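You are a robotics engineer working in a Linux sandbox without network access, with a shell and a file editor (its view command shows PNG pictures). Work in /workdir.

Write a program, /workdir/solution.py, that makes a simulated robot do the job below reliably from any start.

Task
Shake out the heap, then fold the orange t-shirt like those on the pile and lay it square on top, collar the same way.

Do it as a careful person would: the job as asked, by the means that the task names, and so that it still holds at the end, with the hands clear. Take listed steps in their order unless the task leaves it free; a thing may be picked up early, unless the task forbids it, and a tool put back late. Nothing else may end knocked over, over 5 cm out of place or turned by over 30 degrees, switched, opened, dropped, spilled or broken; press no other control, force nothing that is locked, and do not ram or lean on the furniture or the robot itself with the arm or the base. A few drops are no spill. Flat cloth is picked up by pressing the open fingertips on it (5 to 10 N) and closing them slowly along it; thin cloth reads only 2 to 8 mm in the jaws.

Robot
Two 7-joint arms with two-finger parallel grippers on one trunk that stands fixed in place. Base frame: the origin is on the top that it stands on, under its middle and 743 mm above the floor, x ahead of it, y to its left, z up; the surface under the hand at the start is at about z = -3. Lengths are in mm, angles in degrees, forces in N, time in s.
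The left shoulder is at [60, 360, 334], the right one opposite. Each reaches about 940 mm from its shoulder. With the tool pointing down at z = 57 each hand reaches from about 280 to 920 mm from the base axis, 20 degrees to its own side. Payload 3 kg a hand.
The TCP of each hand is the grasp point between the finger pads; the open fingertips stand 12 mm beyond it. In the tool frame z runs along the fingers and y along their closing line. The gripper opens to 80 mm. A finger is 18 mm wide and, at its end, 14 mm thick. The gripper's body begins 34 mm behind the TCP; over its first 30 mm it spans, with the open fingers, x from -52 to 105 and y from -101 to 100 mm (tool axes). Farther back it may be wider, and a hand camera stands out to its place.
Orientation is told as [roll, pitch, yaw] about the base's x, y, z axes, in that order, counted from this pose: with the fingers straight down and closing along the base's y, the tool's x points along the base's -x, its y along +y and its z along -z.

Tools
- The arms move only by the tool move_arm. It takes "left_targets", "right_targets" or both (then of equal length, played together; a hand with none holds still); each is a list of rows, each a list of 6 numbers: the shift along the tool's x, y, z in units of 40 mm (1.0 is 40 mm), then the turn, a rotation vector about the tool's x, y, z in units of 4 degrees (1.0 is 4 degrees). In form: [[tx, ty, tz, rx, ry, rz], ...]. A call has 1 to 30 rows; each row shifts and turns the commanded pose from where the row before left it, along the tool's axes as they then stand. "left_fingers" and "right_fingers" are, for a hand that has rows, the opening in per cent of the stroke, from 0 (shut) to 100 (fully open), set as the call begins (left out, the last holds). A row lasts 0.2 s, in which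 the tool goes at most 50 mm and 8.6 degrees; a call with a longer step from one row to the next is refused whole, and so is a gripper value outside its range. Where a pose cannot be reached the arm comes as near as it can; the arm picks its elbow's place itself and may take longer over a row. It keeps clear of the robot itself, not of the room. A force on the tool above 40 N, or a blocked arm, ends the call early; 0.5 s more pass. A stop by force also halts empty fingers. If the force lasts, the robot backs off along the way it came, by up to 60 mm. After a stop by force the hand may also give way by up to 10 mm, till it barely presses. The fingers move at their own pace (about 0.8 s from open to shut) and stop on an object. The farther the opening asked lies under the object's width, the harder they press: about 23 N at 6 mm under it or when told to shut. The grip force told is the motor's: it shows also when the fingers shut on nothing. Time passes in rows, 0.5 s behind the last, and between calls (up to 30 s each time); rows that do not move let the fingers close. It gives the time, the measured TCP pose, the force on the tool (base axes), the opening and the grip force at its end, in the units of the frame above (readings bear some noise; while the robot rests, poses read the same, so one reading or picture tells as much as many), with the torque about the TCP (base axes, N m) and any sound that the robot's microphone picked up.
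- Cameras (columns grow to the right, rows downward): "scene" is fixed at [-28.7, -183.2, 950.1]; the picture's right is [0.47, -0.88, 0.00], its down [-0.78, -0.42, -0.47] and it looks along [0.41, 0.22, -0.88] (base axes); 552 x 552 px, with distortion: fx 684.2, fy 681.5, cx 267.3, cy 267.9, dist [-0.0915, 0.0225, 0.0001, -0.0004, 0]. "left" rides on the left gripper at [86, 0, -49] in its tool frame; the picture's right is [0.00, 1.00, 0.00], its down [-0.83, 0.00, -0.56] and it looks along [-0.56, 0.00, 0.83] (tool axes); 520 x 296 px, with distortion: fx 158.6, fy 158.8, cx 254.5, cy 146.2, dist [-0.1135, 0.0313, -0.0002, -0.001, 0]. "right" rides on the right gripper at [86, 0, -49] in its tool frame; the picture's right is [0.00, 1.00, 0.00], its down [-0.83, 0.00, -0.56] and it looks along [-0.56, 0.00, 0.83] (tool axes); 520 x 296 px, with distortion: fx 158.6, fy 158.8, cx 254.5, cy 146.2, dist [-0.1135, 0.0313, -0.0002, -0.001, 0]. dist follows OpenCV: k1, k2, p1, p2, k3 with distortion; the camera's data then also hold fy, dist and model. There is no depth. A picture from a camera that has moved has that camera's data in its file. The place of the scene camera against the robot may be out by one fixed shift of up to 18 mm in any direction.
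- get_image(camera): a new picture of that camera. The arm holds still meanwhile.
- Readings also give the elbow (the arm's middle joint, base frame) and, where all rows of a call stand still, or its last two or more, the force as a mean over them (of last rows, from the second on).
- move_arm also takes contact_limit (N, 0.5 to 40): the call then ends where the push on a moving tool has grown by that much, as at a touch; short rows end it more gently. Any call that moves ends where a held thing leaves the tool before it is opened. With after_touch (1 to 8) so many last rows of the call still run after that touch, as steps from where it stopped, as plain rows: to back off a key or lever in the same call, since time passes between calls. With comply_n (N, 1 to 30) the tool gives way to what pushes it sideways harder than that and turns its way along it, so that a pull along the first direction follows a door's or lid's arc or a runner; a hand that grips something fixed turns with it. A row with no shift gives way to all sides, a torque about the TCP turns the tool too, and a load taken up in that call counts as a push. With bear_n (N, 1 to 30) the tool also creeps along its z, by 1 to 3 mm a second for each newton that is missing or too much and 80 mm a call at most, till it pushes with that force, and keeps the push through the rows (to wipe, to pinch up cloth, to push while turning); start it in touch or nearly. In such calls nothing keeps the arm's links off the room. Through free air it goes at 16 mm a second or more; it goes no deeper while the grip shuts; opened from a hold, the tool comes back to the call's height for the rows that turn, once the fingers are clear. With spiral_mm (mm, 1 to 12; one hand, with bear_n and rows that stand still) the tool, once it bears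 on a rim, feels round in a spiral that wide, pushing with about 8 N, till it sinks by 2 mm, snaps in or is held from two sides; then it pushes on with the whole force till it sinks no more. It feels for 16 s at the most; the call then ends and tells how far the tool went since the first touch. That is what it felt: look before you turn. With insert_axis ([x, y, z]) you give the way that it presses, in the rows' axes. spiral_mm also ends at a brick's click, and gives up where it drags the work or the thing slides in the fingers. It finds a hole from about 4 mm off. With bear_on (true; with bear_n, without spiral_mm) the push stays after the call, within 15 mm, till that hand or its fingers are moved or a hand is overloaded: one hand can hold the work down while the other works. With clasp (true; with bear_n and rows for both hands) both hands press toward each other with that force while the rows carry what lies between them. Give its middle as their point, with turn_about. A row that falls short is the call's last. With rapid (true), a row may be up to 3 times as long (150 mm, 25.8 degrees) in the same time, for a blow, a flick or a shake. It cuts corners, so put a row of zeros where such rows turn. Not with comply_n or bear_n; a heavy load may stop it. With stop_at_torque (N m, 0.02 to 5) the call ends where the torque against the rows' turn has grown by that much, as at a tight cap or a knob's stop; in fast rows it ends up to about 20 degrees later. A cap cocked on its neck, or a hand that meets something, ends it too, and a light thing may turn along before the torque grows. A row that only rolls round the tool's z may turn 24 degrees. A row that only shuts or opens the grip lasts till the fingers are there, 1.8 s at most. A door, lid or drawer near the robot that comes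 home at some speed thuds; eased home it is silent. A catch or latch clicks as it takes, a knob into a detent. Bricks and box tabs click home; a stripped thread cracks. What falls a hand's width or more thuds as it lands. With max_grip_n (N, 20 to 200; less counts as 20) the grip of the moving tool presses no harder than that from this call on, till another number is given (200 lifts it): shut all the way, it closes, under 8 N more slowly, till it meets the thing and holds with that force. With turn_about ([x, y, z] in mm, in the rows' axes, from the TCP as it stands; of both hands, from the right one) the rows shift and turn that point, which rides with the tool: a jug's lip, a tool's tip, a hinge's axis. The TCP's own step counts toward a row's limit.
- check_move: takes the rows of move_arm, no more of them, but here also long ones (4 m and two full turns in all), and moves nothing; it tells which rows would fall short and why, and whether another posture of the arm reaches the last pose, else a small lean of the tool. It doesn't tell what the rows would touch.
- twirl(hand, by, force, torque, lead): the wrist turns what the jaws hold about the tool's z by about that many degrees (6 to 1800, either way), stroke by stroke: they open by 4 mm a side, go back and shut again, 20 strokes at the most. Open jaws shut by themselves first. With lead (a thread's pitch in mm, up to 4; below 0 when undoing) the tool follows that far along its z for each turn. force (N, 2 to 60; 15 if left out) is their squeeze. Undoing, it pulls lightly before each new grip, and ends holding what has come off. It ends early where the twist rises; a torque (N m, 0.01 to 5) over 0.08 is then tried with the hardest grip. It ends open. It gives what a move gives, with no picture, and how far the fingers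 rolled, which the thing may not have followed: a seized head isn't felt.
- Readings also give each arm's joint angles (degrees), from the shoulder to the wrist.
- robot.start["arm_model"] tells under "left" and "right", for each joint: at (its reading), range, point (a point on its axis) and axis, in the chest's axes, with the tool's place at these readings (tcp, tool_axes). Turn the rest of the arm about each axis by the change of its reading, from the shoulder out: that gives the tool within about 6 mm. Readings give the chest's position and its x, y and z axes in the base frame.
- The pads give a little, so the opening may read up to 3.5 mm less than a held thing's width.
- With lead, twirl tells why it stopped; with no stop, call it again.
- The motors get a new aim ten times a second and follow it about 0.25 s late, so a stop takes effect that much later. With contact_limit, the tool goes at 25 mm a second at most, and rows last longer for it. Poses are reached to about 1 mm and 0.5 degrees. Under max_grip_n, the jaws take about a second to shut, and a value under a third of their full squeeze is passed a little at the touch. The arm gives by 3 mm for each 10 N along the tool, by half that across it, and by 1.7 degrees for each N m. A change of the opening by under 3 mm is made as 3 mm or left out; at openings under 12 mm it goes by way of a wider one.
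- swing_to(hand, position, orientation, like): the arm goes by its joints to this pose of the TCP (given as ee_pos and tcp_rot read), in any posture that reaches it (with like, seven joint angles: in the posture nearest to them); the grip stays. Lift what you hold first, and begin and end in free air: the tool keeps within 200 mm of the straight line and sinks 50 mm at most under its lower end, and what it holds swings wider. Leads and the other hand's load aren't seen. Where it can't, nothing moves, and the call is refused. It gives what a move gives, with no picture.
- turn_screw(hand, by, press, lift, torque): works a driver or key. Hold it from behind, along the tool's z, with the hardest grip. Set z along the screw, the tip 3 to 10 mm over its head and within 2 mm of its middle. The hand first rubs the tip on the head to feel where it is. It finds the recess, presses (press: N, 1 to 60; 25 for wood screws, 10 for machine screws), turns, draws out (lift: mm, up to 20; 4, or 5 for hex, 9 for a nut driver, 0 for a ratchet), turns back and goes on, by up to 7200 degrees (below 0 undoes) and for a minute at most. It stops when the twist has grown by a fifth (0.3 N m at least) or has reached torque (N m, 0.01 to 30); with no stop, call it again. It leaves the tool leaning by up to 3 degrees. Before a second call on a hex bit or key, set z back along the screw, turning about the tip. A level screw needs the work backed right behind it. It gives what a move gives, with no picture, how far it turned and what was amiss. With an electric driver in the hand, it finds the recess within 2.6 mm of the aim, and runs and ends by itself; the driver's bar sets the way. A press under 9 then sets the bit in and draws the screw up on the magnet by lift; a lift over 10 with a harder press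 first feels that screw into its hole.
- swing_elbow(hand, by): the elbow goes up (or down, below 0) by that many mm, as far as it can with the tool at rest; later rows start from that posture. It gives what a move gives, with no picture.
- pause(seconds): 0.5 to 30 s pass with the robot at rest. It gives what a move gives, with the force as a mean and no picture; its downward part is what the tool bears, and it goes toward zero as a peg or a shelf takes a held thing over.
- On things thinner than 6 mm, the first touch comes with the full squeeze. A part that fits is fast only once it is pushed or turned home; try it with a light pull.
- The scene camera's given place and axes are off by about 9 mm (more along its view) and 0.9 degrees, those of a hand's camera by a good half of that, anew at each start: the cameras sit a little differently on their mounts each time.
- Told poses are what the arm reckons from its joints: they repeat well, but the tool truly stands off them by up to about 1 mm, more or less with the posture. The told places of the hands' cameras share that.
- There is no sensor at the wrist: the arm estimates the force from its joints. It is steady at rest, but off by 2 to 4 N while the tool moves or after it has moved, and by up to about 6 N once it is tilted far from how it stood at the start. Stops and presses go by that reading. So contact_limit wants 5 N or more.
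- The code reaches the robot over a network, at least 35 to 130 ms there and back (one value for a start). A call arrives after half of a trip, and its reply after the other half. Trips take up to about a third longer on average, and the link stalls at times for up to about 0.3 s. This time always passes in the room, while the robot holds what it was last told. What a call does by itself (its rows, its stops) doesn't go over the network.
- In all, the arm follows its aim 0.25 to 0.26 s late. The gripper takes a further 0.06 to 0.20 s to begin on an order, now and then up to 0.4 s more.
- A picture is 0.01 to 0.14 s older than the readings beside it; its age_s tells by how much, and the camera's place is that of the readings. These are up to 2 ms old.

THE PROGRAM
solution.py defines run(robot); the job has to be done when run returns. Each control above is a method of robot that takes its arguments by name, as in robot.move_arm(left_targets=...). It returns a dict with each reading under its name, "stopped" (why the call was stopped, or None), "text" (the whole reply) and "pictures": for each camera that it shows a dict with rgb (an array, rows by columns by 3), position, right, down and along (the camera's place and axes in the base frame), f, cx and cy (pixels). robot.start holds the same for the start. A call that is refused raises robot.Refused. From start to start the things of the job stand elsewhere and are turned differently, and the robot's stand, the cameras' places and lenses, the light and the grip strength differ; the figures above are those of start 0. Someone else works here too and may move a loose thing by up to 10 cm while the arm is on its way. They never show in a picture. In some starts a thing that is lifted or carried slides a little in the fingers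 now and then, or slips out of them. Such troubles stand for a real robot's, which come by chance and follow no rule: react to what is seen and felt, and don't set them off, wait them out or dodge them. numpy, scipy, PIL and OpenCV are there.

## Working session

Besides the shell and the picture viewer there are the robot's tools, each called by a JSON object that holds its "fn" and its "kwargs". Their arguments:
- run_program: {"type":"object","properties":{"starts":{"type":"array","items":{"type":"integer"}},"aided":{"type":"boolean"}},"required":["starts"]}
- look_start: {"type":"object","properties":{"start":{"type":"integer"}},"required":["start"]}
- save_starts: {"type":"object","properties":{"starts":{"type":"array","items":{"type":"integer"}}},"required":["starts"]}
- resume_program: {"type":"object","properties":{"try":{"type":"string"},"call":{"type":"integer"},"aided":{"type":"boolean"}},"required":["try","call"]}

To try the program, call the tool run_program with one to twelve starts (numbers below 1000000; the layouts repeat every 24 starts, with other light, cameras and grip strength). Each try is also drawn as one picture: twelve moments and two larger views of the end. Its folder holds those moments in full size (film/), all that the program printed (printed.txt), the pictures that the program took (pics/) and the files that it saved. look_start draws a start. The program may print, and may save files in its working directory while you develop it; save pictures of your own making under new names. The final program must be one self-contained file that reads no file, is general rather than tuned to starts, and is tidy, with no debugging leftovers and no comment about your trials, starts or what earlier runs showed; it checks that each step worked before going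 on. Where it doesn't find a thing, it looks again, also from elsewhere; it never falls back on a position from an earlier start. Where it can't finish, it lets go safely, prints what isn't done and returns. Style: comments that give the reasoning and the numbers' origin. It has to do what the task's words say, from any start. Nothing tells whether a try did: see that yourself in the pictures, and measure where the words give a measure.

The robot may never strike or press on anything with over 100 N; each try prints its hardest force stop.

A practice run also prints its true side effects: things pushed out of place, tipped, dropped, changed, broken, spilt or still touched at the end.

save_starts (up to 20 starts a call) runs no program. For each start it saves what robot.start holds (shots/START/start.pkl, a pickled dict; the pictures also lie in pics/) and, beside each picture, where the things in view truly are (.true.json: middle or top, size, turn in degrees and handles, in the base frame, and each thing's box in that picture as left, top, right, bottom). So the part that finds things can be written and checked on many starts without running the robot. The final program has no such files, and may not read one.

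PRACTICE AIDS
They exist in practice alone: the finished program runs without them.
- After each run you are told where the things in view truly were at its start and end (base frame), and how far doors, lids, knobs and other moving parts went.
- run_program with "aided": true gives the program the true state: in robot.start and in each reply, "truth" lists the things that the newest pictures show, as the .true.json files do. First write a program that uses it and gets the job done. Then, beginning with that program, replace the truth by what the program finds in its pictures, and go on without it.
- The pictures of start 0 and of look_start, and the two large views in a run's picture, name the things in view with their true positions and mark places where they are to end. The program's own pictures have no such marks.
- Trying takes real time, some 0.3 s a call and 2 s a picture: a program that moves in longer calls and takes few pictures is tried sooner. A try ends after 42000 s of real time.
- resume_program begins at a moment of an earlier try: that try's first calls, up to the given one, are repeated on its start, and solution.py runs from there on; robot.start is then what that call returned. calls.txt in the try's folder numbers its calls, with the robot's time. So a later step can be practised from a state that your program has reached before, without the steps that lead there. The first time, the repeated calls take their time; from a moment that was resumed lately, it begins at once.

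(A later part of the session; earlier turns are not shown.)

View /workdir/view/a.jpg

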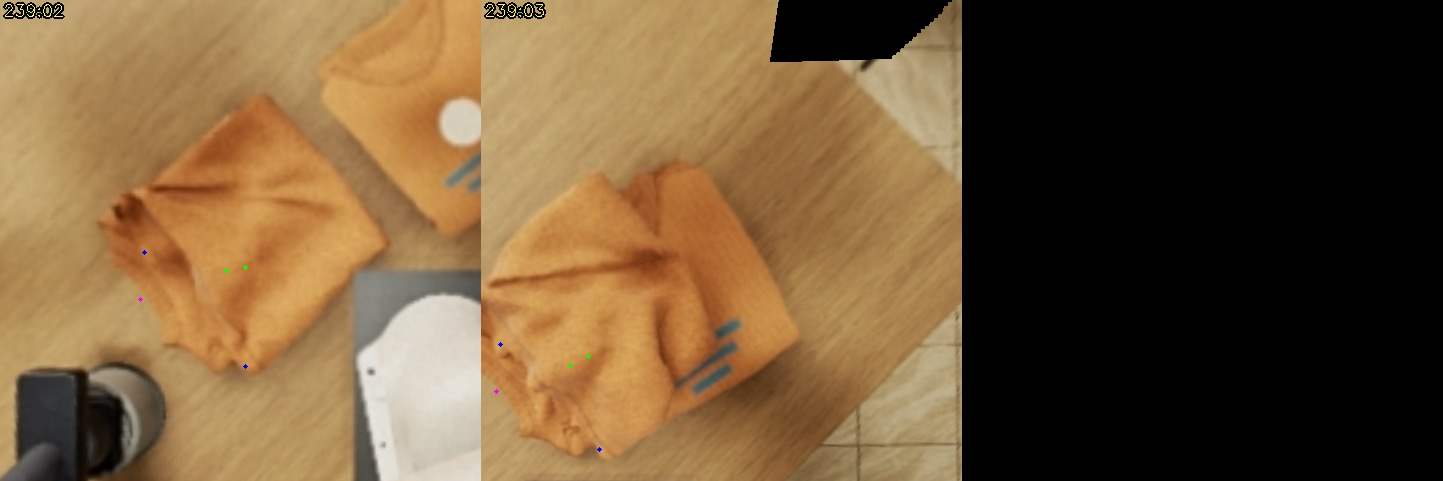

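```bash
cd /workdir && ls runs/019_start239 runs/019_start239/pics; cat dev/geo.py dev/lib0.py | head -100; which gcc g++ cc clang; python3 -c "import mujoco" ; nproc; free -g
```

```text
runs/019_start239:
calls.txt
film
film.png
log.txt
look01.pkl
look02.pkl
look03.pkl
pics
printed.txt
snap01_widepress_l.png
snap02_climb1_l.png
snap03_wide_l.png
snap04_wide_l.png
solution.py

runs/019_start239/pics:
166_right.json
166_right.png
167_left.json
167_left.png
168_right.json
168_right.png
176_left.json
176_left.png
181_left.json
181_left.png
182_right.json
182_right.png
192_left.json
192_left.png
195_left.json
195_left.png
197_left.json
197_left.png
202_right.json
202_right.png
import numpy as np, cv2
def project(pic, P):
    P=np.asarray(P,float); d=P-np.asarray(pic['position'])
    z=d@np.asarray(pic['along']); zz=np.maximum(z,1e-6)
    x=d@np.asarray(pic['right'])/zz; y=d@np.asarray(pic['down'])/zz
    k1,k2,p1,p2,k3=pic['dist']; r2=x*x+y*y
    g=1+r2*(k1+r2*(k2+r2*k3))
    u=(x*g+2*p1*x*y+p2*(r2+2*x*x))*pic['f']+pic['cx']
    v=(y*g+p1*(r2+2*y*y)+2*p2*x*y)*pic['fy']+pic['cy']
    return np.stack([u,v],-1), z
def ortho(pic, x0,x1,y0,y1,res,z=0):
    X,Y=np.meshgrid(np.arange(x1,x0,-res),np.arange(y1,y0,-res),indexing='ij')
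    uv,d=project(pic,np.stack([X,Y,np.full(X.shape,z)],-1))
    h,w=pic['rgb'].shape[:2]
    ok=(d>1)&(uv[...,0]>=0)&(uv[...,0]<=w-1)&(uv[...,1]>=0)&(uv[...,1]<=h-1)
    uv=np.clip(uv,-10,5000).astype(np.float32)
    im=cv2.remap(pic['rgb'],uv[...,0],uv[...,1],cv2.INTER_CUBIC)
    im[~ok]=0
    return im,ok
import json,glob
def load(f):
    f=f[:-4] if f.endswith('.png') else f
    p=json.load(open(f+'.json')); p={k:(np.array(v) if isinstance(v,list) else v) for k,v in p.items()}
    p['rgb']=cv2.imread(f+'.png')[...,::-1].copy(); return p
def survey(s):
    d=glob.glob(f'/workdir/runs/00[67]_start{s}')[0]
    return [load(f) for f in sorted(glob.glob(d+'/pics/*.png'))[3:]]
import numpy as np, cv2, pickle, time
from scipy.spatial.transform import Rotation as Rot
R0=np.diag([-1.,1.,-1.])
def rpy2R(rpy): return Rot.from_euler('xyz',rpy,degrees=True).as_matrix()@R0
def R2rpy(R): return Rot.from_matrix(R@R0).as_euler('xyz',degrees=True)
def ori(yaw=0,pitch=0,roll=0): return rpy2R([roll,pitch,yaw])
class Bot:
    def __init__(s,robot):
        s.r=robot; s.last=robot.start; s.n=0; s.t0=time.time()
    def pose(s,h): return np.array(s.last[h+'_ee_pos']),rpy2R(s.last[h+'_tcp_rot'])
    def show(s,tag=''):
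        l=s.last
        print(f"[{time.time()-s.t0:.0f}s t={l['t']}] {tag} stop={l['stopped']}",*[f"{h[0]}:{l[h+'_ee_pos']} {l[h+'_tcp_rot']} F{l[h+'_contact_force']} w{l[h+'_gripper_width']}" for h in('left','right')])
    def play(s,paths,fingers={},**kw):
        n=len(next(iter(paths.values())))
        rows={}
        for h,path in paths.items():
            p,R=s.pose(h); rr=[]
            for q,Q in path:
                rr.append([*(R.T@(q-p)/40),*(Rot.from_matrix(R.T@Q).as_rotvec(degrees=True)/4)]); p,R=q,Q
            rows[h]=np.array(rr).tolist()
        for i in range(0,n,30):
            a={h+'_targets':rows[h][i:i+30] for h in paths}
            a.update({h+'_fingers':v for h,v in fingers.items()})
            s.last=s.r.move_arm(**a,**kw)
            if s.last['stopped']: break
        return s.last
    def go(s,step=45,fingers={},rstep=8,extra=0,**goals):
        kw={k:goals.pop(k) for k in list(goals) if k not in('left','right')}
        goals={h:(g if isinstance(g,list) else [g]) for h,g in goals.items()}
        cur={h:s.pose(h) for h in goals}; paths={h:[] for h in goals}
        for k in range(len(next(iter(goals.values())))):
            n=1; seg={}
            for h in goals:
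                q,Q=goals[h][k]; p,R=cur[h]
                q=p if q is None else np.array(q,float); Q=R if Q is None else Q
                rv=Rot.from_matrix(Q@R.T).as_rotvec()
                n=max(n,int(np.ceil(np.linalg.norm(q-p)/step)),int(np.ceil(np.degrees(np.linalg.norm(rv))/rstep)))
                seg[h]=(p,R,q,rv); cur[h]=(q,Q)
            for h,(p,R,q,rv) in seg.items():
                paths[h]+=[(p+(q-p)*i/n,Rot.from_rotvec(rv*i/n).as_matrix()@R) for i in range(1,n+1)]
        for h in paths: paths[h]+=[paths[h][-1]]*extra
        r=s.play(paths,fingers,**kw); s.show('go'); return r
    def still(s,hands,n,fingers=None,**kw):
        a={h+'_targets':[[0]*6]*n for h in hands}
        if fingers is not None: a.update({h+'_fingers':fingers for h in hands})
        s.last=s.r.move_arm(**a,**kw); s.show('still'); return s.last
    def pic(s,cam,name=None):
        r=s.r.get_image(camera=cam); p=r['pictures'][cam]; s.n+=1
        s.truth=r.get('truth')
        return p
    def shirt(s,cam):
        s.pic(cam)
        for t in s.truth or []:
            if t['name']=='orange t-shirt':
                print('   truth',t['own_corners'],t['neck'],t['centre'],t['lies_open'])
                return np.array(t['own_corners']+[t['neck'],t['centre']])
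        print('   no truth')
def startno():
    import os; return int(os.getcwd().split('start')[-1].split('_')[0])
2
               total        used        free      shared  buff/cache   available
Mem:               3           0           3           0           0           3
Swap:              0           0           0which: no gcc in (/usr/local/sbin:/usr/local/bin:/usr/sbin:/usr/bin:/sbin:/bin)
which: no g++ in (/usr/local/sbin:/usr/local/bin:/usr/sbin:/usr/bin:/sbin:/bin)
which: no cc in (/usr/local/sbin:/usr/local/bin:/usr/sbin:/usr/bin:/sbin:/bin)
which: no clang in (/usr/local/sbin:/usr/local/bin:/usr/sbin:/usr/bin:/sbin:/bin)
```

```bash
cd /workdir && python3 dev/tile.py view/a.jpg 2 1.4 runs/019_start239/snap*
```

```text
(no output)
```

View /workdir/view/a.jpg

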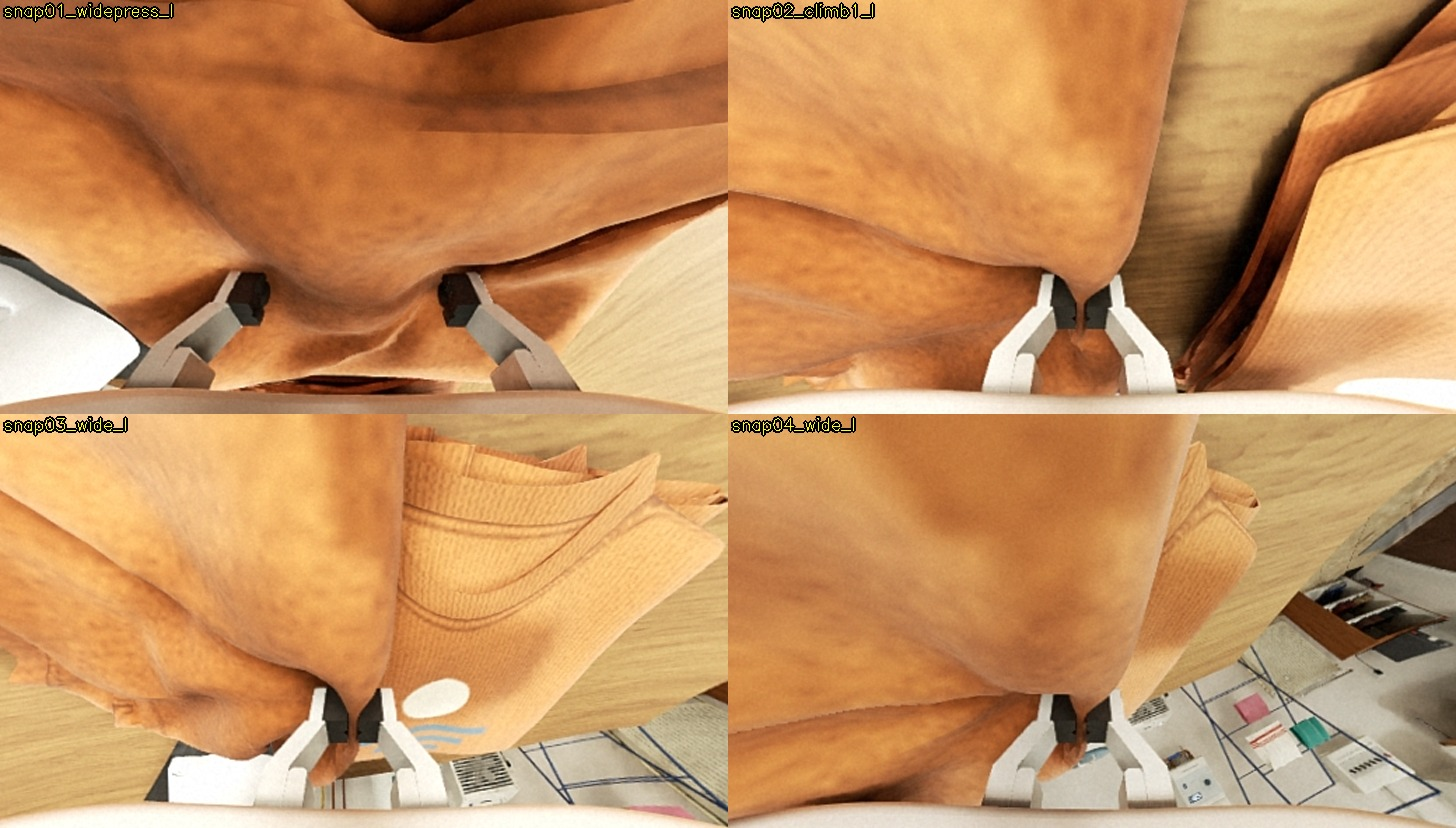

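```bash
cd /workdir && cat > dev/orth.py <<'E'
# orth.py out cx cy reach z size pics... : top-down views with a 50 mm grid of dots
import sys; sys.path.insert(0,'/workdir/dev')
from geo import *; from tile import tile
out=sys.argv[1]; cx,cy,r,z,size=map(float,sys.argv[2:7]); ims=[]
for f in sys.argv[7:]:
    res=2*r/size; im,_=ortho(load(f),cx-r,cx+r,cy-r,cy+r,res,z); im=np.ascontiguousarray(im[...,::-1])
    for i in range(-20,21):
        for j in range(-20,21): cv2.circle(im,(int(size/2+i*50/res),int(size/2+j*50/res)),3 if i==j==0 else 1,(255,0,0),-1)
    ims.append(im)
tile(ims,min(len(ims),int(1600//size)),out,[f.split('/')[-1][:-4] for f in sys.argv[7:]])
E
p=runs/019_start239/pics; python3 dev/orth.py view/a.jpg 332 -362 240 38 380 $p/182_right.png $p/195_left.png $p/197_left.png $p/202_right.png
```

```text
(no output)
```

View /workdir/view/a.jpg

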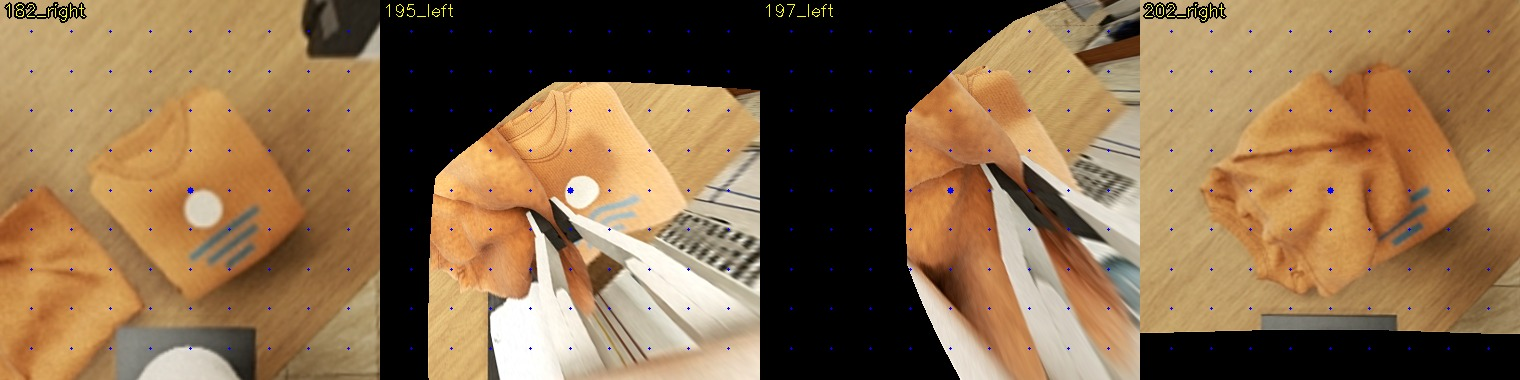

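```bash
cd /workdir && cat dev/t9.py; cat dev/t5.py; cat dev/t7.py; ls shots | head -50; ls runs | tr '\n' ' '; ls view | head -80 | tr '\n' ' '
```

```text
import sys,time; sys.path.insert(0,'/workdir/dev')
from show import *
class R: start={}
for f in sys.argv[1:]:
    d=loadlook(f); c=find_cloth(d['V'],d['table'],d['z'],d['pile']); j=Job(R); j.table,j.pile=d['table'],d['pile']
    room=Room(j.table,j.pile); lie=fit_lie(c) if c.area>95000 else None; t=time.time()
    for plans,o,s in itertools.islice(j.choices(room,c,lie,[np.zeros(2)]),2): print(f,o,np.round(np.sort([p[0] for p in plans])[::-1][:8]),round(time.time()-t,1))
import sys,time,pickle; sys.path.insert(0,'dev')
from sol import *
from tile import tile
L=pickle.load(open('dev/lay.pkl','rb')); ims=[]
for s,(to,ta,po,pa) in L.items():
    t0=time.time(); tb,pile=Frame(to,ta),Frame(po,pa)
    R=Room(tb,pile); P,M=R.places(SHIRT,lambda p:np.max(list(folding_merits(R,p).values()),0))
    fm=folding_merits(R,P[M.argmax()][None]); o=max(fm,key=fm.get)
    row=''.join('%4d'%(M[abs(wrap(P[:,2]-a))<=10].max()) if (abs(wrap(P[:,2]-a))<=10).any() else '   .' for a in range(0,360,30))
    print('%2d'%s,'%5d'%len(P),row,o,round(time.time()-t0,1))
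    g=Grid((200,0),800,6.5); im=np.zeros(g.shape+(3,),np.uint8)
    def pl(p,c): cv2.polylines(im,[np.int32(g.index(p)[:,::-1])],True,c)
    pl(tb.to_base(box(-600,600,-400,400)),(255,255,255)); pl(pile.to_base(box(-122,122,-107,107)),(0,160,255))
    for f in ROBOT_FEET: pl(f,(160,160,160))
    b=P[M.argmax()]; pl(Frame(b[:2],b[2]).to_base(SHIRT),(0,255,0))
    ims.append(im[::-1,::-1])
tile(ims,6,'view/a.jpg',list(range(24)))
import sys; sys.path.insert(0,'dev')
from show import *
from geo import *
L=pickle.load(open('dev/lay.pkl','rb'))
for f in sorted(glob.glob('runs/*/look01.pkl')):
    d=loadlook(f); c=find_cloth(d['V'],d['table'],d['z'],d['pile'])
    if 'shirt' in d['truth']: print(f,c.area,norm(c.tips()[:3]-d['truth']['shirt']['own_corners'][2][:2]).round())
0
1
10
11
12
13
14
15
16
17
18
19
2
20
21
22
23
3
4
5
6
7
8
9
002_start1 004_start2 005_start2 005_start26 005_start50 006_start0 006_start1 006_start10 006_start11 006_start2 006_start3 006_start4 006_start5 006_start6 006_start7 006_start8 006_start9 007_start12 007_start13 007_start14 007_start15 007_start16 007_start17 007_start18 007_start19 007_start20 007_start21 007_start22 007_start23 008_start0 008_start11 008_start12 008_start16 008_start17 008_start2 008_start21 008_start22 008_start5 008_start9 009_start2 009_start22 009_start29 009_start35 009_start41 009_start45 009_start5 009_start50 009_start65 009_start66 010_start122 010_start2 010_start26 010_start50 010_start74 010_start98 011_start112 011_start137 011_start144 011_start177 011_start193 011_start2 011_start239 011_start253 011_start284 011_start29 011_start59 011_start87 012_start239 013_start239 014_start239 015_start239 016_start239 017_start239 018_start239 019_start239 a.jpg b.jpg mos.jpg sheet0.jpg sheet1.jpg sheet2.jpg sheet3.jpg 
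```

```bash
cd /workdir && cat > dev/t10.py <<'E'
import sys,time,pickle; sys.path.insert(0,'dev')
from sol import *
from tile import tile
L=pickle.load(open('dev/lay.pkl','rb')); ims=[]
for s,(to,ta,po,pa) in L.items():
    tb,pile=Frame(to,ta),Frame(po,pa)
    def need(a,b):
        a,b=pile.to_base(a),pile.to_base(b); d=lambda h,p:norm(p-SHOULDER[h][:2])
        return min(max(d('left',a),d('right',b)),max(d('left',b),d('right',a)))
    print('%2d'%s,np.round(po),round(pa),'foldedge %d collar %d'%(need((-105,85),(-105,-85)),need((105,85),(105,-85))),'side %d %d'%(need((-95,92),(95,92)),need((-95,-92),(95,-92))))
    g=Grid((150,0),800,6.2); im=np.zeros(g.shape+(3,),np.uint8)
    def pl(p,c): cv2.polylines(im,[np.int32(g.index(p)[:,::-1])],True,c)
    pl(tb.to_base(box(-600,600,-400,400)),(255,255,255)); pl(pile.to_base(box(-122,122,-107,107)),(0,160,255)); pl(pile.to_base([[122,50],[70,0],[122,-50]]),(0,160,255))
    for f in ROBOT_FEET: pl(f,(160,160,160))
    for h in HANDS: pl(SHOULDER[h][:2]+865*heading(np.arange(0,360,5)),(120,60,60))
    ims.append(im[::-1,::-1])
tile(ims,6,'view/a.jpg',list(range(24)))
E
python3 dev/t10.py
```

```text
 0 [ 524. -566.] 30 foldedge 963 collar 949 side 942 1126
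 1 [602. 194.] 150 foldedge 729 collar 671 side 665 848
 2 [454. 356.] 210 foldedge 872 collar 683 side 688 793
 3 [676. 156.] 140 foldedge 778 collar 707 side 713 884
 4 [590. 180.] 110 foldedge 692 collar 737 side 634 808
 5 [-206.  -64.] 320 foldedge 499 collar 446 side 404 588
 6 [584. 130.] 150 foldedge 689 collar 610 side 664 786
 7 [ 426. -484.] 70 foldedge 947 collar 785 side 787 923
 8 [398. 250.] 190 foldedge 710 collar 565 side 566 721
 9 [342. 276.] 200 foldedge 719 collar 561 side 563 708
10 [698. 130.] 120 foldedge 813 collar 742 side 705 889
11 [-178.  -64.] 290 foldedge 500 collar 508 side 354 511
12 [584. 212.] 150 foldedge 725 collar 675 side 669 852
13 [656. 102.] 140 foldedge 776 collar 654 side 693 831
14 [-320.  -42.] 310 foldedge 617 collar 494 side 458 642
15 [-262.  -38.] 330 foldedge 545 collar 421 side 449 597
16 [-164. -140.] 310 foldedge 433 collar 533 side 426 602
17 [-192. -156.] 320 foldedge 473 collar 531 side 467 650
18 [-204. -142.] 330 foldedge 488 collar 498 side 480 662
19 [404. 360.] 150 foldedge 711 collar 729 side 704 888
20 [380. 246.] 170 foldedge 648 collar 576 side 572 753
21 [312. 404.] 210 foldedge 836 collar 669 side 672 805
22 [-186. -150.] 340 foldedge 504 collar 480 side 472 656
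23 [ 326. -362.] 40 foldedge 736 collar 657 side 653 832
```

View /workdir/view/a.jpg

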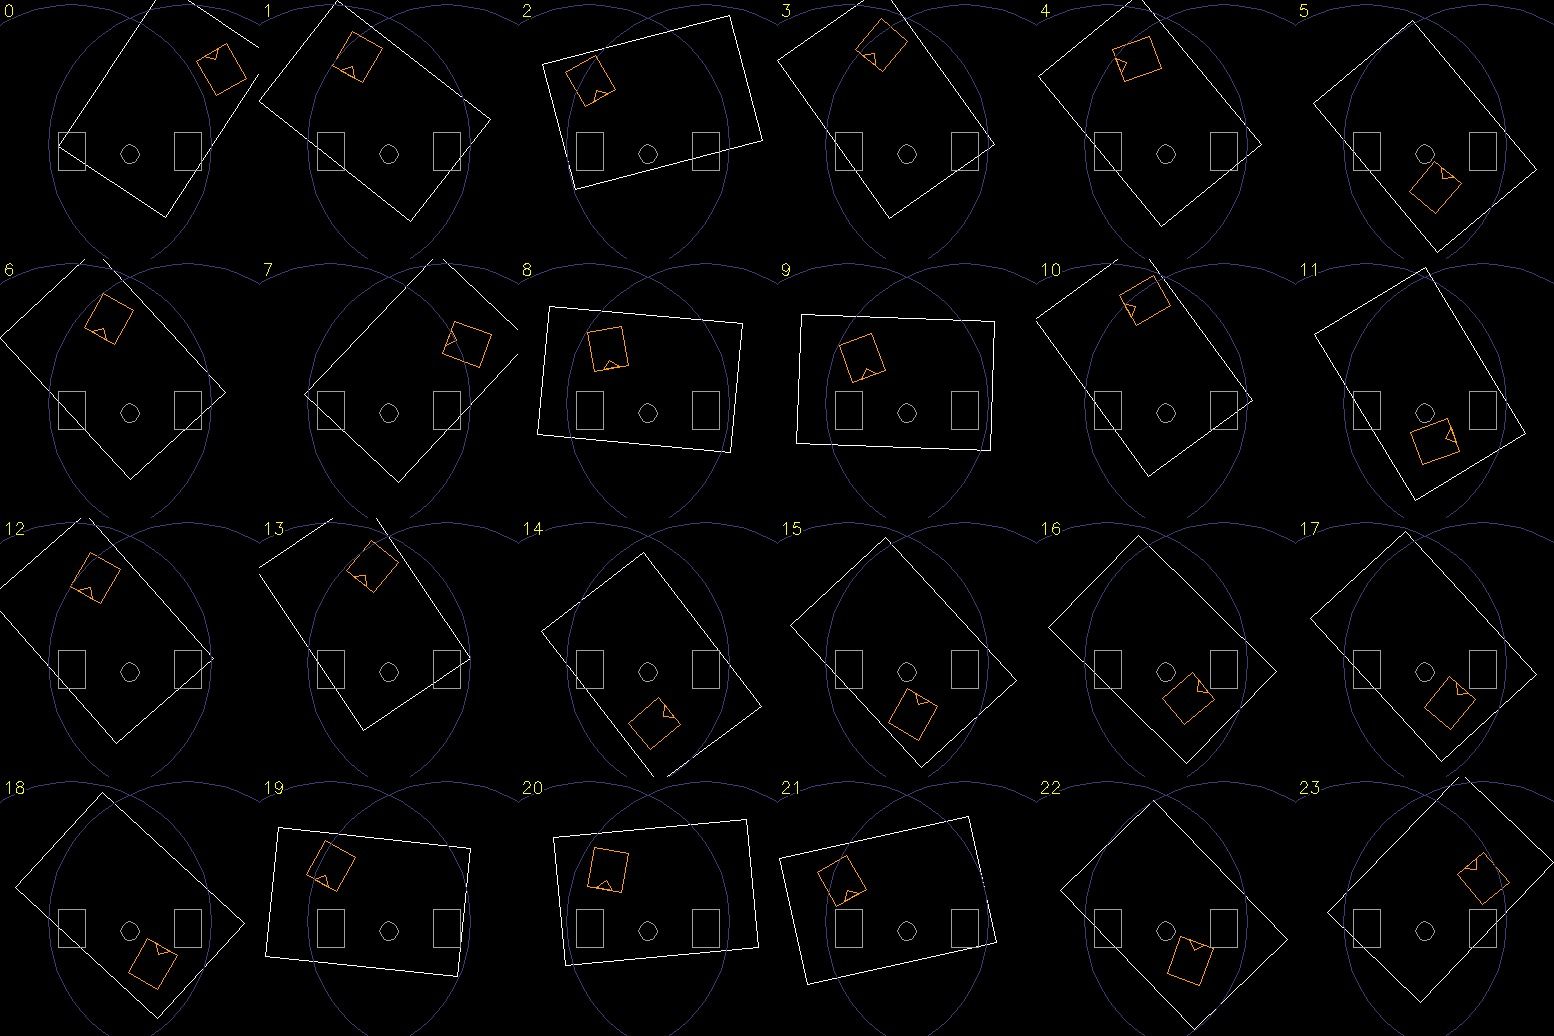

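```bash
cd /workdir
cat dev/e6.py; cat dev/fake.py; cat dev/show.py; cut -c1-110 runs/014_start239/calls.txt | sed -n 70,140p; grep LOOK runs/014_start239/log.txt
```

```text
def edge_point(cloth,start,direction):
    s=start+np.arange(0,400,1.)[:,None]*direction; d=cloth.grid.sample(cloth.depth,s); return s[np.argmax(d<0)]
def pinch2(job,ways,opening,thickness,ahead,name):
    arms=job.arms
    above=lambda height:{h:raised(w[0],job.table_z+FINGERTIP+height-w[0,2]) for h,w in ways.items()}
    arms.follow(above(thickness+4),GENTLE,opening); arms.touch(above(-14)); pass
    arms.follow({h:arms.pose(h)+np.append(opening/2*ahead,[0,0,0,0]) for h in ways},30,0,max_grip_n=20)
    arms.stay(ways); snap(job,ways,name+'1'); job.check_grip(ways)
def fold2(job,edges,crease,angle,bite,w,low,slide,name):
    ahead=heading(angle); edges=edges[np.argsort(-edges@left_of(ahead))]
    r=(crease-edges)@ahead-bite/4; s=np.array([0,0,.85,1.15,1.85,2])
    holds=hold(edges+(np.maximum(s[:,None]*r,bite)-slide)[...,None]*ahead,job.table_z+12+low+0*s,angle,np.array([5,5,0,-5,-15,-15]))
    holds[0,:,:2]=edges+(bite-w/2)*ahead
    holds[...,2]+=0.8*(1-abs(s-1))[:,None]*(r-bite/2)
    ways=job.get_ready([(margin(x),x) for x in manned(holds)])
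    pinch2(job,ways,w,8,ahead*.5,name)
    job.arms.follow({h:x[1:] for h,x in ways.items()},CALM); snap(job,ways,name+'2')
    st=lambda d,z:np.append(d*ahead,[z,0,0,0])
    job.arms.follow({h:[x[-1]+st(12,3),x[-1]+st(25,6),x[-1]+st(25,110)] for h,x in ways.items()},(30,60,CALM),24)
def carry(job,edge,inward,flip,bite,w,L,tilt,name):
    z0=job.table_z+12; top=job.table_z; plans=[]; a0=angle_of(inward)+(0 if flip else 180)
    for turn in (-40,0,40):
        ah=heading(a0+turn); place=np.array([370,0])+110*ah
        xy=np.array([edge+(bite-w/2)*inward,edge+bite*inward,edge+(L-30)*inward,edge+(L-30)*inward,place-(L+40)*ah,place-(L+20)*ah,place-15*ah,place])
        z=[z0+8,z0+25,z0+L,top+L+60,top+L+60,top+L-15,top+40,top+24]
        an=a0+turn*np.array([0,0,0,0,1,1,1,1])
        plans+=[(margin_parked(x)-abs(turn)/20,x) for x in manned(hold(np.stack([xy,xy],1),z,an,[tilt,tilt,0,0,0,0,-15,-15]),1)]
    ways=job.get_ready(plans)
    pinch2(job,ways,w,22,inward*.5,name)
    job.arms.follow({h:x[1:5] for h,x in ways.items()},CALM); snap(job,[*HANDS,'scene'],name+'hang')
    job.arms.follow({h:x[5:] for h,x in ways.items()},CALM); snap(job,ways,name+'laid')
    x=next(iter(ways.values())); ah=unit(x[-1,:2]-x[-2,:2])
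    job.release(ways,ah,44); return job.look((370,0)),ah
def run(robot):
    job=Job(robot); restore(job,'011_start239/look04.pkl')
    try:
        cloth=job.look((400,0)); f=fit_lie(cloth).frame; slide=60; FW=210
        for s,x,low in ((1,335,12),(-1,325,14)):
            e=np.array([edge_point(cloth,f.to_base((x,0)),s*f.y) for x in (20,x)])
            fold2(job,e,f.to_base((0,s*FW/2)),f.angle-90*s,24,34,low,slide,'side')
            f=Frame(f.to_base((0,s*(slide-15)*(slide>0))),f.angle); slide=0
            cloth=job.look(f.to_base(SHIRT_MIDDLE))
        e=np.array([edge_point(cloth,edge_point(cloth,f.to_base((25,0)),s*f.y)-14*s*f.y,-f.x) for s in (1,-1)])
        fold2(job,e,f.to_base((208,0)),f.angle,30,40,24,0,'half')
        cloth=job.look(cloth.middle)
        cloth,ah=carry(job,edge_point(cloth,cloth.middle,-f.x),f.x,True,30,42,240,6,'fold')
        cloth,ah=carry(job,edge_point(cloth,cloth.middle,-ah),ah,False,45,55,225,6,'open')
    except Exception as e:
        log(traceback.format_exc()); print(repr(e))
# kinematic stand-in for the robot, to catch errors offline
import sys,pickle,numpy as np
from scipy.spatial.transform import Rotation as Rot
sys.path.insert(0,'/workdir/dev')
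from geo import *
class Fake:
    class Refused(Exception): pass
    def __init__(s,n):
        s.start=pickle.load(open(f'/workdir/shots/{n}/start.pkl','rb')); s.r=dict(s.start); P=survey(n)
        s.pics={'left':[P[i] for i in (0,2,4)],'right':[P[i] for i in (1,3,5)]}; s.k={'left':0,'right':0}
    def get_image(s,camera):
        import os
        if camera=='scene': return {'pictures':s.start['pictures']}
        if os.environ.get('LOOK'): return {'pictures':{camera:pickle.load(open('/workdir/runs/'+os.environ['LOOK'],'rb'))['views'][camera=='right'][0]}}
        k=s.k[camera]; s.k[camera]+=1
        return {'pictures':{camera:s.pics[camera][k if k<3 else 0]}}
    def check_move(s,**a): return {'text':'every row is in reach'}
    def swing_to(s,hand,position,orientation,like):
        r=s.r=dict(s.r); r[hand+'_ee_pos']=position; r[hand+'_tcp_rot']=orientation; return r
    def move_arm(s,**a):
        r=s.r=dict(s.r); D=np.diag([-1.,1,-1]); lim=3 if a.get('rapid') else 1
        for h in('left','right'):
            if h+'_targets' not in a: continue
            p=np.array(r[h+'_ee_pos']); R=Rot.from_euler('xyz',r[h+'_tcp_rot'],degrees=True).as_matrix()@D
            for row in np.array(a[h+'_targets'],float):
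                if np.linalg.norm(row[:3])*40>50*lim or np.linalg.norm(row[3:])*4>8.6*lim: raise s.Refused(str(row))
                p=p+R@row[:3]*40; R=R@Rot.from_rotvec(row[3:]*4,degrees=True).as_matrix()
            n=len(a[h+'_targets'])
            r[h+'_ee_pos']=p.round(1).tolist(); r[h+'_tcp_rot']=Rot.from_matrix(R@D).as_euler('xyz',degrees=True).tolist()
            r[h+'_contact_force']=[0,0,7*(p[2]<12)]
            if h+'_fingers' in a: r[h+'_gripper_width']=max(4,a[h+'_fingers']*.8)
        r['t']=round(r['t']+n*.2+.6,1)
        return r
if __name__=='__main__':
    import os,time
    for n in sys.argv[1:]:
        os.makedirs(f'/tmp/f_start{n}',exist_ok=True); os.chdir(f'/tmp/f_start{n}')
        g={}; exec(compile(open('/workdir/solution.py').read(),'/workdir/solution.py','exec'),g); t=time.time(); print(n,end=' '); g['run'](Fake(int(n)%24)); print(round(time.time()-t,1))
# show.py out cols size dir[:looks]... : top-down maps of saved looks with mask, fit and truth
import sys,pickle,glob,os; sys.path.insert(0,'/workdir/dev')
from sol import *
from tile import tile
def loadlook(f):
    d=pickle.load(open(f,'rb')); V=[]
    for p,c in d['views']:
        cam=HandCamera.__new__(HandCamera); cam.__dict__.update(c); V.append(View(p,cam))
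    d['V']=V; d['table']=Frame(*d['table']); d['pile']=Frame(*d['pile']); return d
def rgbmap(v,xy,z):
    o=[]
    for k in range(3):
        l=np.float32(v.picture['rgb'][...,k]); l[v.camera.blind]=np.nan; v.layers['t']=l; o.append(v.on_plane('t',xy,z))
    return np.stack(o,-1)
def topdown(d,g,z=None):
    V=sorted(d['V'],key=lambda v:norm(v.position[:2]-g.xy.mean((0,1))))
    im=None
    for v in V:
        m=rgbmap(v,g.xy,d['z']+4 if z is None else z); im=m if im is None else np.where(np.isnan(im),m,im)
    return np.ascontiguousarray(np.nan_to_num(im).astype(np.uint8)[...,::-1])
def draw(f,size=300,fit=True,reach=400):
    d=loadlook(f); c=find_cloth(d['V'],d['table'],d['z'],d['pile'])
    g=Grid(c.middle if c else (400,0),reach,2*reach/size); im=topdown(d,g); txt=''
    def pl(p,col): cv2.polylines(im,[np.int32(g.index(p)[:,::-1]*16)],True,col,1,cv2.LINE_AA,4)
    if c and fit:
        for p in c.edge[::2]: cv2.circle(im,tuple(np.int32(g.index(p)[::-1].round()).tolist()),0,(0,0,0),-1)
        if c.area>80000:
            lie=fit_lie(c); pl(lie.place(SHIRT_EDGE),(255,255,0)); txt=' m%.0f'%lie.misfit(c)
        txt+=' a%.0f p%.1f'%(c.area/1000,c.print_area()/1000)
    t=d['truth'].get('shirt')
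    if t:
        for p,col in zip(t['own_corners']+[t['neck']],[(255,0,0),(255,0,0),(0,255,0),(0,255,0),(255,0,255)]): cv2.circle(im,tuple(np.int32(g.index(p[:2])[::-1].round()).tolist()),2,col,-1)
    return im[::-1,::-1],f.split('start')[-1].replace('/look',':')[:-4]+txt
if __name__=='__main__':
    fs=[]
    for a in sys.argv[4:]:
        dd,_,ks=a.partition(':'); al=sorted(glob.glob(dd+'/look*.pkl'))
        fs+=eval('al[%s]'%ks) if ':' in ks else [al[int(k)-(int(k)>0)] for k in ks.split(',')] if ks else al
    r=[draw(f,int(sys.argv[3]),not os.environ.get('NOFIT'),int(os.environ.get('REACH',400))) for f in fs]
    tile([x[0] for x in r],int(sys.argv[2]),sys.argv[1],[x[1] for x in r])
70 144.2 s get_image
71 144.4 s get_image
72 147.6 s swing_to
73 151.8 s swing_to
74 152.7 s move_arm
75 152.8 s get_image
76 153.0 s get_image
77 158.7 s swing_to
78 161.7 s swing_to
79 161.8 s check_move
80 164.0 s move_arm
81 166.4 s move_arm
82 167.5 s move_arm
83 168.6 s move_arm
84 169.4 s move_arm
85 169.5 s get_image
86 169.7 s get_image
87 173.0 s move_arm
88 173.1 s get_image
89 173.2 s get_image
90 175.8 s move_arm
91 179.0 s swing_to
92 183.6 s swing_to
93 185.1 s move_arm
94 185.3 s get_image
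95 185.4 s get_image
96 188.1 s swing_to
97 192.6 s swing_to
98 192.8 s check_move
99 195.1 s move_arm
100 197.1 s move_arm
101 198.9 s move_arm
102 200.0 s move_arm
103 200.9 s move_arm
104 201.0 s get_image
105 201.2 s get_image
106 204.6 s move_arm
107 204.8 s get_image
108 204.9 s get_image
109 207.5 s move_arm
110 209.8 s swing_to
111 214.8 s swing_to
112 216.2 s move_arm
113 216.3 s get_image
114 216.6 s get_image
115 219.9 s swing_to
116 222.8 s swing_to
117 222.9 s check_move
118 225.4 s move_arm
119 227.8 s move_arm
120 229.2 s move_arm
121 230.2 s move_arm
122 231.1 s move_arm
123 231.2 s get_image
124 231.4 s get_image
125 236.0 s move_arm
126 236.2 s get_image
127 236.4 s get_image
128 238.8 s move_arm
129 241.4 s swing_to
130 243.8 s swing_to
131 245.1 s move_arm
132 245.2 s get_image
133 245.4 s get_image
134 248.1 s swing_to
135 250.4 s swing_to
136 250.6 s check_move
137 253.1 s move_arm
138 257.3 s move_arm
139 258.3 s move_arm
140 259.2 s move_arm
[8s] LOOK 1 ([[616.0, 154.0, -42.0], [567.0, -146.0, 0.0], [233.0, -163.0, 5.0], [291.0, 287.0, 9.0]], [162.0, 49.0, -2.0], 0.91, 24.0)
[175s] LOOK 2 ([[636.0, 126.0, -6.0], [570.0, -144.0, 15.0], [255.0, -41.0, 11.0], [282.0, 251.0, 8.0]], [146.0, 9.0, -2.0], 0.79, 25.0)
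[341s] LOOK 3 ([[606.0, -48.0, 13.0], [571.0, -144.0, 14.0], [249.0, -71.0, 9.0], [248.0, -43.0, 40.0]], [145.0, 7.0, -2.0], 0.54, 40.0)
[543s] LOOK 4 ([[170.0, 26.0, 6.0], [187.0, -93.0, 6.0], [235.0, -65.0, 8.0], [212.0, -40.0, 25.0]], [130.0, 2.0, -2.0], 0.3, 33.0)
[817s] LOOK 5 ([[445.0, 14.0, -2.0], [366.0, -55.0, -2.0], [398.0, -47.0, 2.0], [470.0, 92.0, -2.0]], [467.0, -32.0, -2.0], 0.29, 44.0)
[1047s] LOOK 6 ([[479.0, 14.0, 1.0], [387.0, -63.0, -2.0], [413.0, -71.0, 13.0], [335.0, 37.0, 19.0]], [406.0, -50.0, 26.0], 0.24, 64.0)
```

```bash
cd /workdir && REACH=380 NOFIT=1 python3 dev/show.py view/a.jpg 4 390 runs/014_start239:0:4
```

```text
(no output)
```

View /workdir/view/a.jpg

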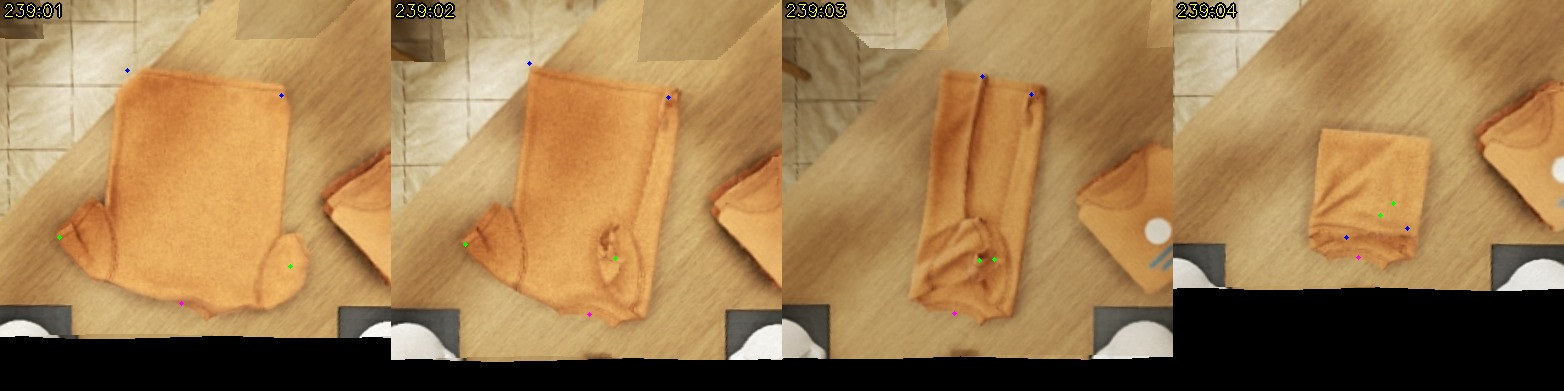

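```bash
cd /workdir && head -18 dev/e6.py > dev/lib1.py && sed -n '/^def one/,/^def run/p' dev/e8.py | head -n -1 >> dev/lib1.py && cat >> dev/lib1.py <<'E'
def truth(job,cams=('right',)):
    for c in cams: job.picture(c)
    return {k:(np.array(t['centre']),t.get('yaw_deg',t.get('yaw'))) for k,t in _TRUTH.items()}
def rect(cloth,angle):
    (cx,cy),(a,b),t=cv2.minAreaRect(np.float32(cloth.edge)); t+=90*round((angle-t)/90); return Frame((cx,cy),t)
def press_slide(job,f0,f1,only=None,top=36):
    a=job.arms; t=wrap(f1.angle-f0.angle); s=np.array([0,.5,1]); o=(-20,0)
    ways=one(job,f0.to_base(o)+s[:,None]*(f1.to_base(o)-f0.to_base(o)),8,f0.angle+s*t+90,only=only); h,w=next(iter(ways.items()))
    a.follow({h:raised(w[0],top-20)},GENTLE,80); a.touch({h:raised(w[0],-15)}); w[:,2]=a.pose(h)[2]-1
    a.follow(ways,GENTLE); a.follow({h:raised(w[-1],110)},CALM)
E
cat > dev/e9.py <<'E'
def run(robot):
    job=Job(robot); a=job.arms; restore(job,'014_start239/look03.pkl')
    try:
        job.views=[View(job.picture(h),job.cameras[h]) for h in HANDS]; cloth=find_cloth(job.views,job.table,job.table_z,job.pile); dump(job)
        r=rect(cloth,174); f=Frame(edge_point(cloth,r.origin,-r.x),r.angle); log('strip',f.origin,f.angle)
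        e=np.array([edge_point(cloth,edge_point(cloth,f.to_base((385,0)),s*f.y)-20*s*f.y,f.x) for s in (1,-1)]); log(f.to_local(e))
        fold2(job,e,f.to_base((218,0)),f.angle+180,30,40,20,0,'half')
        cloth=job.look(cloth.middle); f=rect(cloth,f.angle+180); log(f.origin,f.angle)
        pile=Frame((332,-362),38); g=Frame(pile.to_base((134+122+35,0)),38)
        press_slide(job,f,g); cloth=job.look(g.origin); f=rect(cloth,38); log(f.origin,f.angle,g.origin)
        PARKED['right']=pose((100,-760),400,40)
        e=edge_point(cloth,f.origin,-f.x); ah=-pile.x; bite,o=28,40; end=pile.to_base((-112,0))
        if 'runs' not in os.getcwd(): e=g.to_base((-122,0))
        n=9; xy=[e-(bite-o/2)*ah]+[e-25*ah+k/n*(end-e+25*ah) for k in range(n+1)]
        ways=one(job,xy,[8]+[42+20]*(n+1),218,0,'left'); h,w=next(iter(ways.items()))
        pinch2(job,ways,o,22,-ah*.5,'climb'); up=0; last=truth(job)['pile'][0]
        for k,p in enumerate(w[1:]):
            a.follow({h:raised(p,up)},GENTLE); t=truth(job,HANDS); log('STEP',k,up,pile.to_local(p[:2]),t['pile'],t['low'])
            if norm(t['pile'][0]-last)>3: up+=30; a.follow({h:raised(p,up)-np.append(15*ah,[0,0,0,0])},GENTLE)
            last=t['pile'][0]
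        a.follow({h:raised(w[-1],-8)},GENTLE); snap(job,ways,'wide'); job.release({h:raised(w,-8)},ah,36); view(job,pile.origin,'end')
    except Exception as e:
        log(traceback.format_exc()); print(repr(e))
E
python3 -c "
import pickle;print(pickle.load(open('runs/014_start239/look03.pkl','rb'))['truth'])"
bash dev/build.sh dev/hook.py dev/lib1.py dev/e9.py && LOOK=014_start239/look03.pkl python3 dev/fake.py 239; grep -v "t=\|swing" /tmp/f_start239/log.txt | cut -c1-200
```

```text
{'pile': {'name': 'folded orange t-shirt', 'centre': [332.0, -362.0, 28.0], 'size': [215.0, 244.0, 21.0], 'yaw': -52.0, 'tilt': 0, 'foot_top_z': [17.0, 38.0]}, 'low': {'name': 'folded orange t-shirt', 'centre': [349.0, -368.0, 7.0], 'size': [215.0, 244.0, 21.0], 'yaw': -55.0, 'tilt': 0, 'foot_top_z': [-5.0, 19.0]}, 'shirt': {'name': 'orange t-shirt', 'centre': [356.0, -34.0, 4.0], 'corners': [[171.0, 95.0, 6.0], [137.0, -103.0, 3.0], [584.0, -168.0, 5.0], [618.0, 35.0, 8.0]], 'top_z': 40.0, 'own_corners': [[606.0, -48.0, 13.0], [571.0, -144.0, 14.0], [249.0, -71.0, 9.0], [248.0, -43.0, 40.0]], 'lies_open': 0.54, 'neck': [145.0, 7.0, -2.0]}}
239 0.8
[0s] LOOK 1 ([[606.0, -48.0, 13.0], [571.0, -144.0, 14.0], [249.0, -71.0, 9.0], [248.0, -43.0, 40.0]], [145.0, 7.0, -2.0], 0.54, 40.0)
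[0s] strip [603.6 -72.2] 171.6955108642578
[0s] [[463.  83.]
 [460. -88.]]
[1s] LOOK 2 None
[1s] [368.1 -37.8] 351.6955108642578
[1s] one [ 53.  27. 137.  53.]
[1s] LOOK 3 None
[1s] [368.1 -37.8] 81.69551086425781 [ 561.3 -182.8]
[1s] one [-15. -15. -55. -15.]
[1s] STEP 0 0 [194.   0.] (array([ 332., -362.,   28.]), -52.0) (array([ 349., -368.,    7.]), -55.0)
[1s] STEP 1 0 [160.   0.] (array([ 332., -362.,   28.]), -52.0) (array([ 349., -368.,    7.]), -55.0)
[1s] STEP 2 0 [126.   0.] (array([ 332., -362.,   28.]), -52.0) (array([ 349., -368.,    7.]), -55.0)
[1s] STEP 3 0 [92.  0.] (array([ 332., -362.,   28.]), -52.0) (array([ 349., -368.,    7.]), -55.0)
[1s] STEP 4 0 [58.  0.] (array([ 332., -362.,   28.]), -52.0) (array([ 349., -368.,    7.]), -55.0)
[1s] STEP 5 0 [24.  0.] (array([ 332., -362.,   28.]), -52.0) (array([ 349., -368.,    7.]), -55.0)
[1s] STEP 6 0 [-10.  -0.] (array([ 332., -362.,   28.]), -52.0) (array([ 349., -368.,    7.]), -55.0)
[1s] STEP 7 0 [-44.   0.] (array([ 332., -362.,   28.]), -52.0) (array([ 349., -368.,    7.]), -55.0)
[1s] STEP 8 0 [-78.   0.] (array([ 332., -362.,   28.]), -52.0) (array([ 349., -368.,    7.]), -55.0)
[1s] STEP 9 0 [-112.    0.] (array([ 332., -362.,   28.]), -52.0) (array([ 349., -368.,    7.]), -55.0)
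[1s] LOOK 4 None
```

```bash
cd /workdir && sed -i 's/f.to_base((218,0))/f.to_base((224,0))/' dev/e9.py && bash dev/build.sh dev/hook.py dev/lib1.py dev/e9.py
```

```text
(no output)
```

{"fn": "resume_program", "kwargs": {"try": "014_start239", "call": 114, "aided": true}}

```text
start 239: the program ran to its end; ended at 222 s after 9 calls; force stops 0; side effects: none; picture: runs/020_start239/film.png
truly, at the start (base frame, mm): orange t-shirt middle [167.0, 23.0, 32.0], its own corners (two of the hem, then the upper outer ends) [[230.0, 4.0, -2.0], [160.0, -2.0, -2.0], [95.0, 93.0, 1.0], [170.0, 67.0, -2.0]], the middle of its top edge [174.0, 53.0, 65.0], 17% lying open; folded orange t-shirt middle [332.0, -362.0, 28.0], turned -52.0 degrees; folded orange t-shirt middle [349.0, -368.0, 7.0], turned -55.0 degrees
truly, at the end (base frame, mm): orange t-shirt middle [357.0, -33.0, 4.0], its own corners (two of the hem, then the upper outer ends) [[609.0, -49.0, 12.0], [562.0, -180.0, 12.0], [250.0, -52.0, 9.0], [254.0, -31.0, 38.0]], the middle of its top edge [146.0, 10.0, -2.0], 55% lying open; folded orange t-shirt middle [332.0, -362.0, 28.0], turned -52.0 degrees; folded orange t-shirt middle [349.0, -368.0, 7.0], turned -55.0 degrees
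AttributeError("'NoneType' object has no attribute 'items'")
```

```bash
cd /workdir && bash dev/res.sh 020 30
```

```text
03:03
[337s] LOOK 1 ([[609.0, -49.0, 12.0], [562.0, -180.0, 12.0], [250.0, -52.0, 9.0], [254.0, -31.0, 38.0]], [146.0, 10.0, -2.0], 0.55, 38.0)
[337s] strip [600.7 -80.6] 168.55874633789062
[337s] [[456.  96.]
 [462. -76.]]
[340s] SWING right [144.5 -86.2 149.7  78.6  11.5  -5. ] it found no way there; nothing moved
[340s] SWING right [144.5 -86.2 149.7  78.6  11.5  -5. ] it found no way there; nothing moved
[340s] SWING right [144.5 -86.2 149.7  78.6  11.5  -5. ] it found no way there; nothing moved
[342s] SWING right [144.5 -86.2 149.7  78.6  11.5  -5. ] it found no way there; nothing moved
[342s] SWING right [144.5 -86.2 149.7  78.6  11.5  -5. ] it found no way there; nothing moved
[342s] Traceback (most recent call last):
  File "solution.py", line 1158, in run
    fold2(job,e,f.to_base((224,0)),f.angle+180,30,40,20,0,'half')
    ~~~~~^^^^^^^^^^^^^^^^^^^^^^^^^^^^^^^^^^^^^^^^^^^^^^^^^^^^^^^^
  File "solution.py", line 1132, in fold2
    pinch2(job,ways,w,8,ahead*.5,name)
    ~~~~~~^^^^^^^^^^^^^^^^^^^^^^^^^^^^
  File "solution.py", line 1122, in pinch2
    arms.follow(above(thickness+4),GENTLE,opening); arms.touch(above(-14)); pass
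                ~~~~~^^^^^^^^^^^^^
  File "solution.py", line 1121, in <lambda>
    above=lambda height:{h:raised(w[0],job.table_z+FINGERTIP+height-w[0,2]) for h,w in ways.items()}
                                                                                       ^^^^^^^^^^
AttributeError: 'NoneType' object has no attribute 'items'
[ WARN:0@0.010] global loadsave.cpp:275 findDecoder imread_('runs/020_start239/snap*'): can't open/read file: check file path/integrity
Traceback (most recent call last):
  File "/workdir/dev/snaps.py", line 7, in <module>
    if im.shape[1]==520 and not any(k in f for k in('hang','end','wide')): im=im[130:270,160:350]
       ^^^^^^^^
AttributeError: 'NoneType' object has no attribute 'shape'
Traceback (most recent call last):
  File "/workdir/dev/show.py", line 40, in <module>
    tile([x[0] for x in r],int(sys.argv[2]),sys.argv[1],[x[1] for x in r])
    ~~~~^^^^^^^^^^^^^^^^^^^^^^^^^^^^^^^^^^^^^^^^^^^^^^^^^^^^^^^^^^^^^^^^^^
  File "/workdir/dev/tile.py", line 3, in tile
    h=max(i.shape[0] for i in ims); w=max(i.shape[1] for i in ims)
ValueError: max() iterable argument is empty
```

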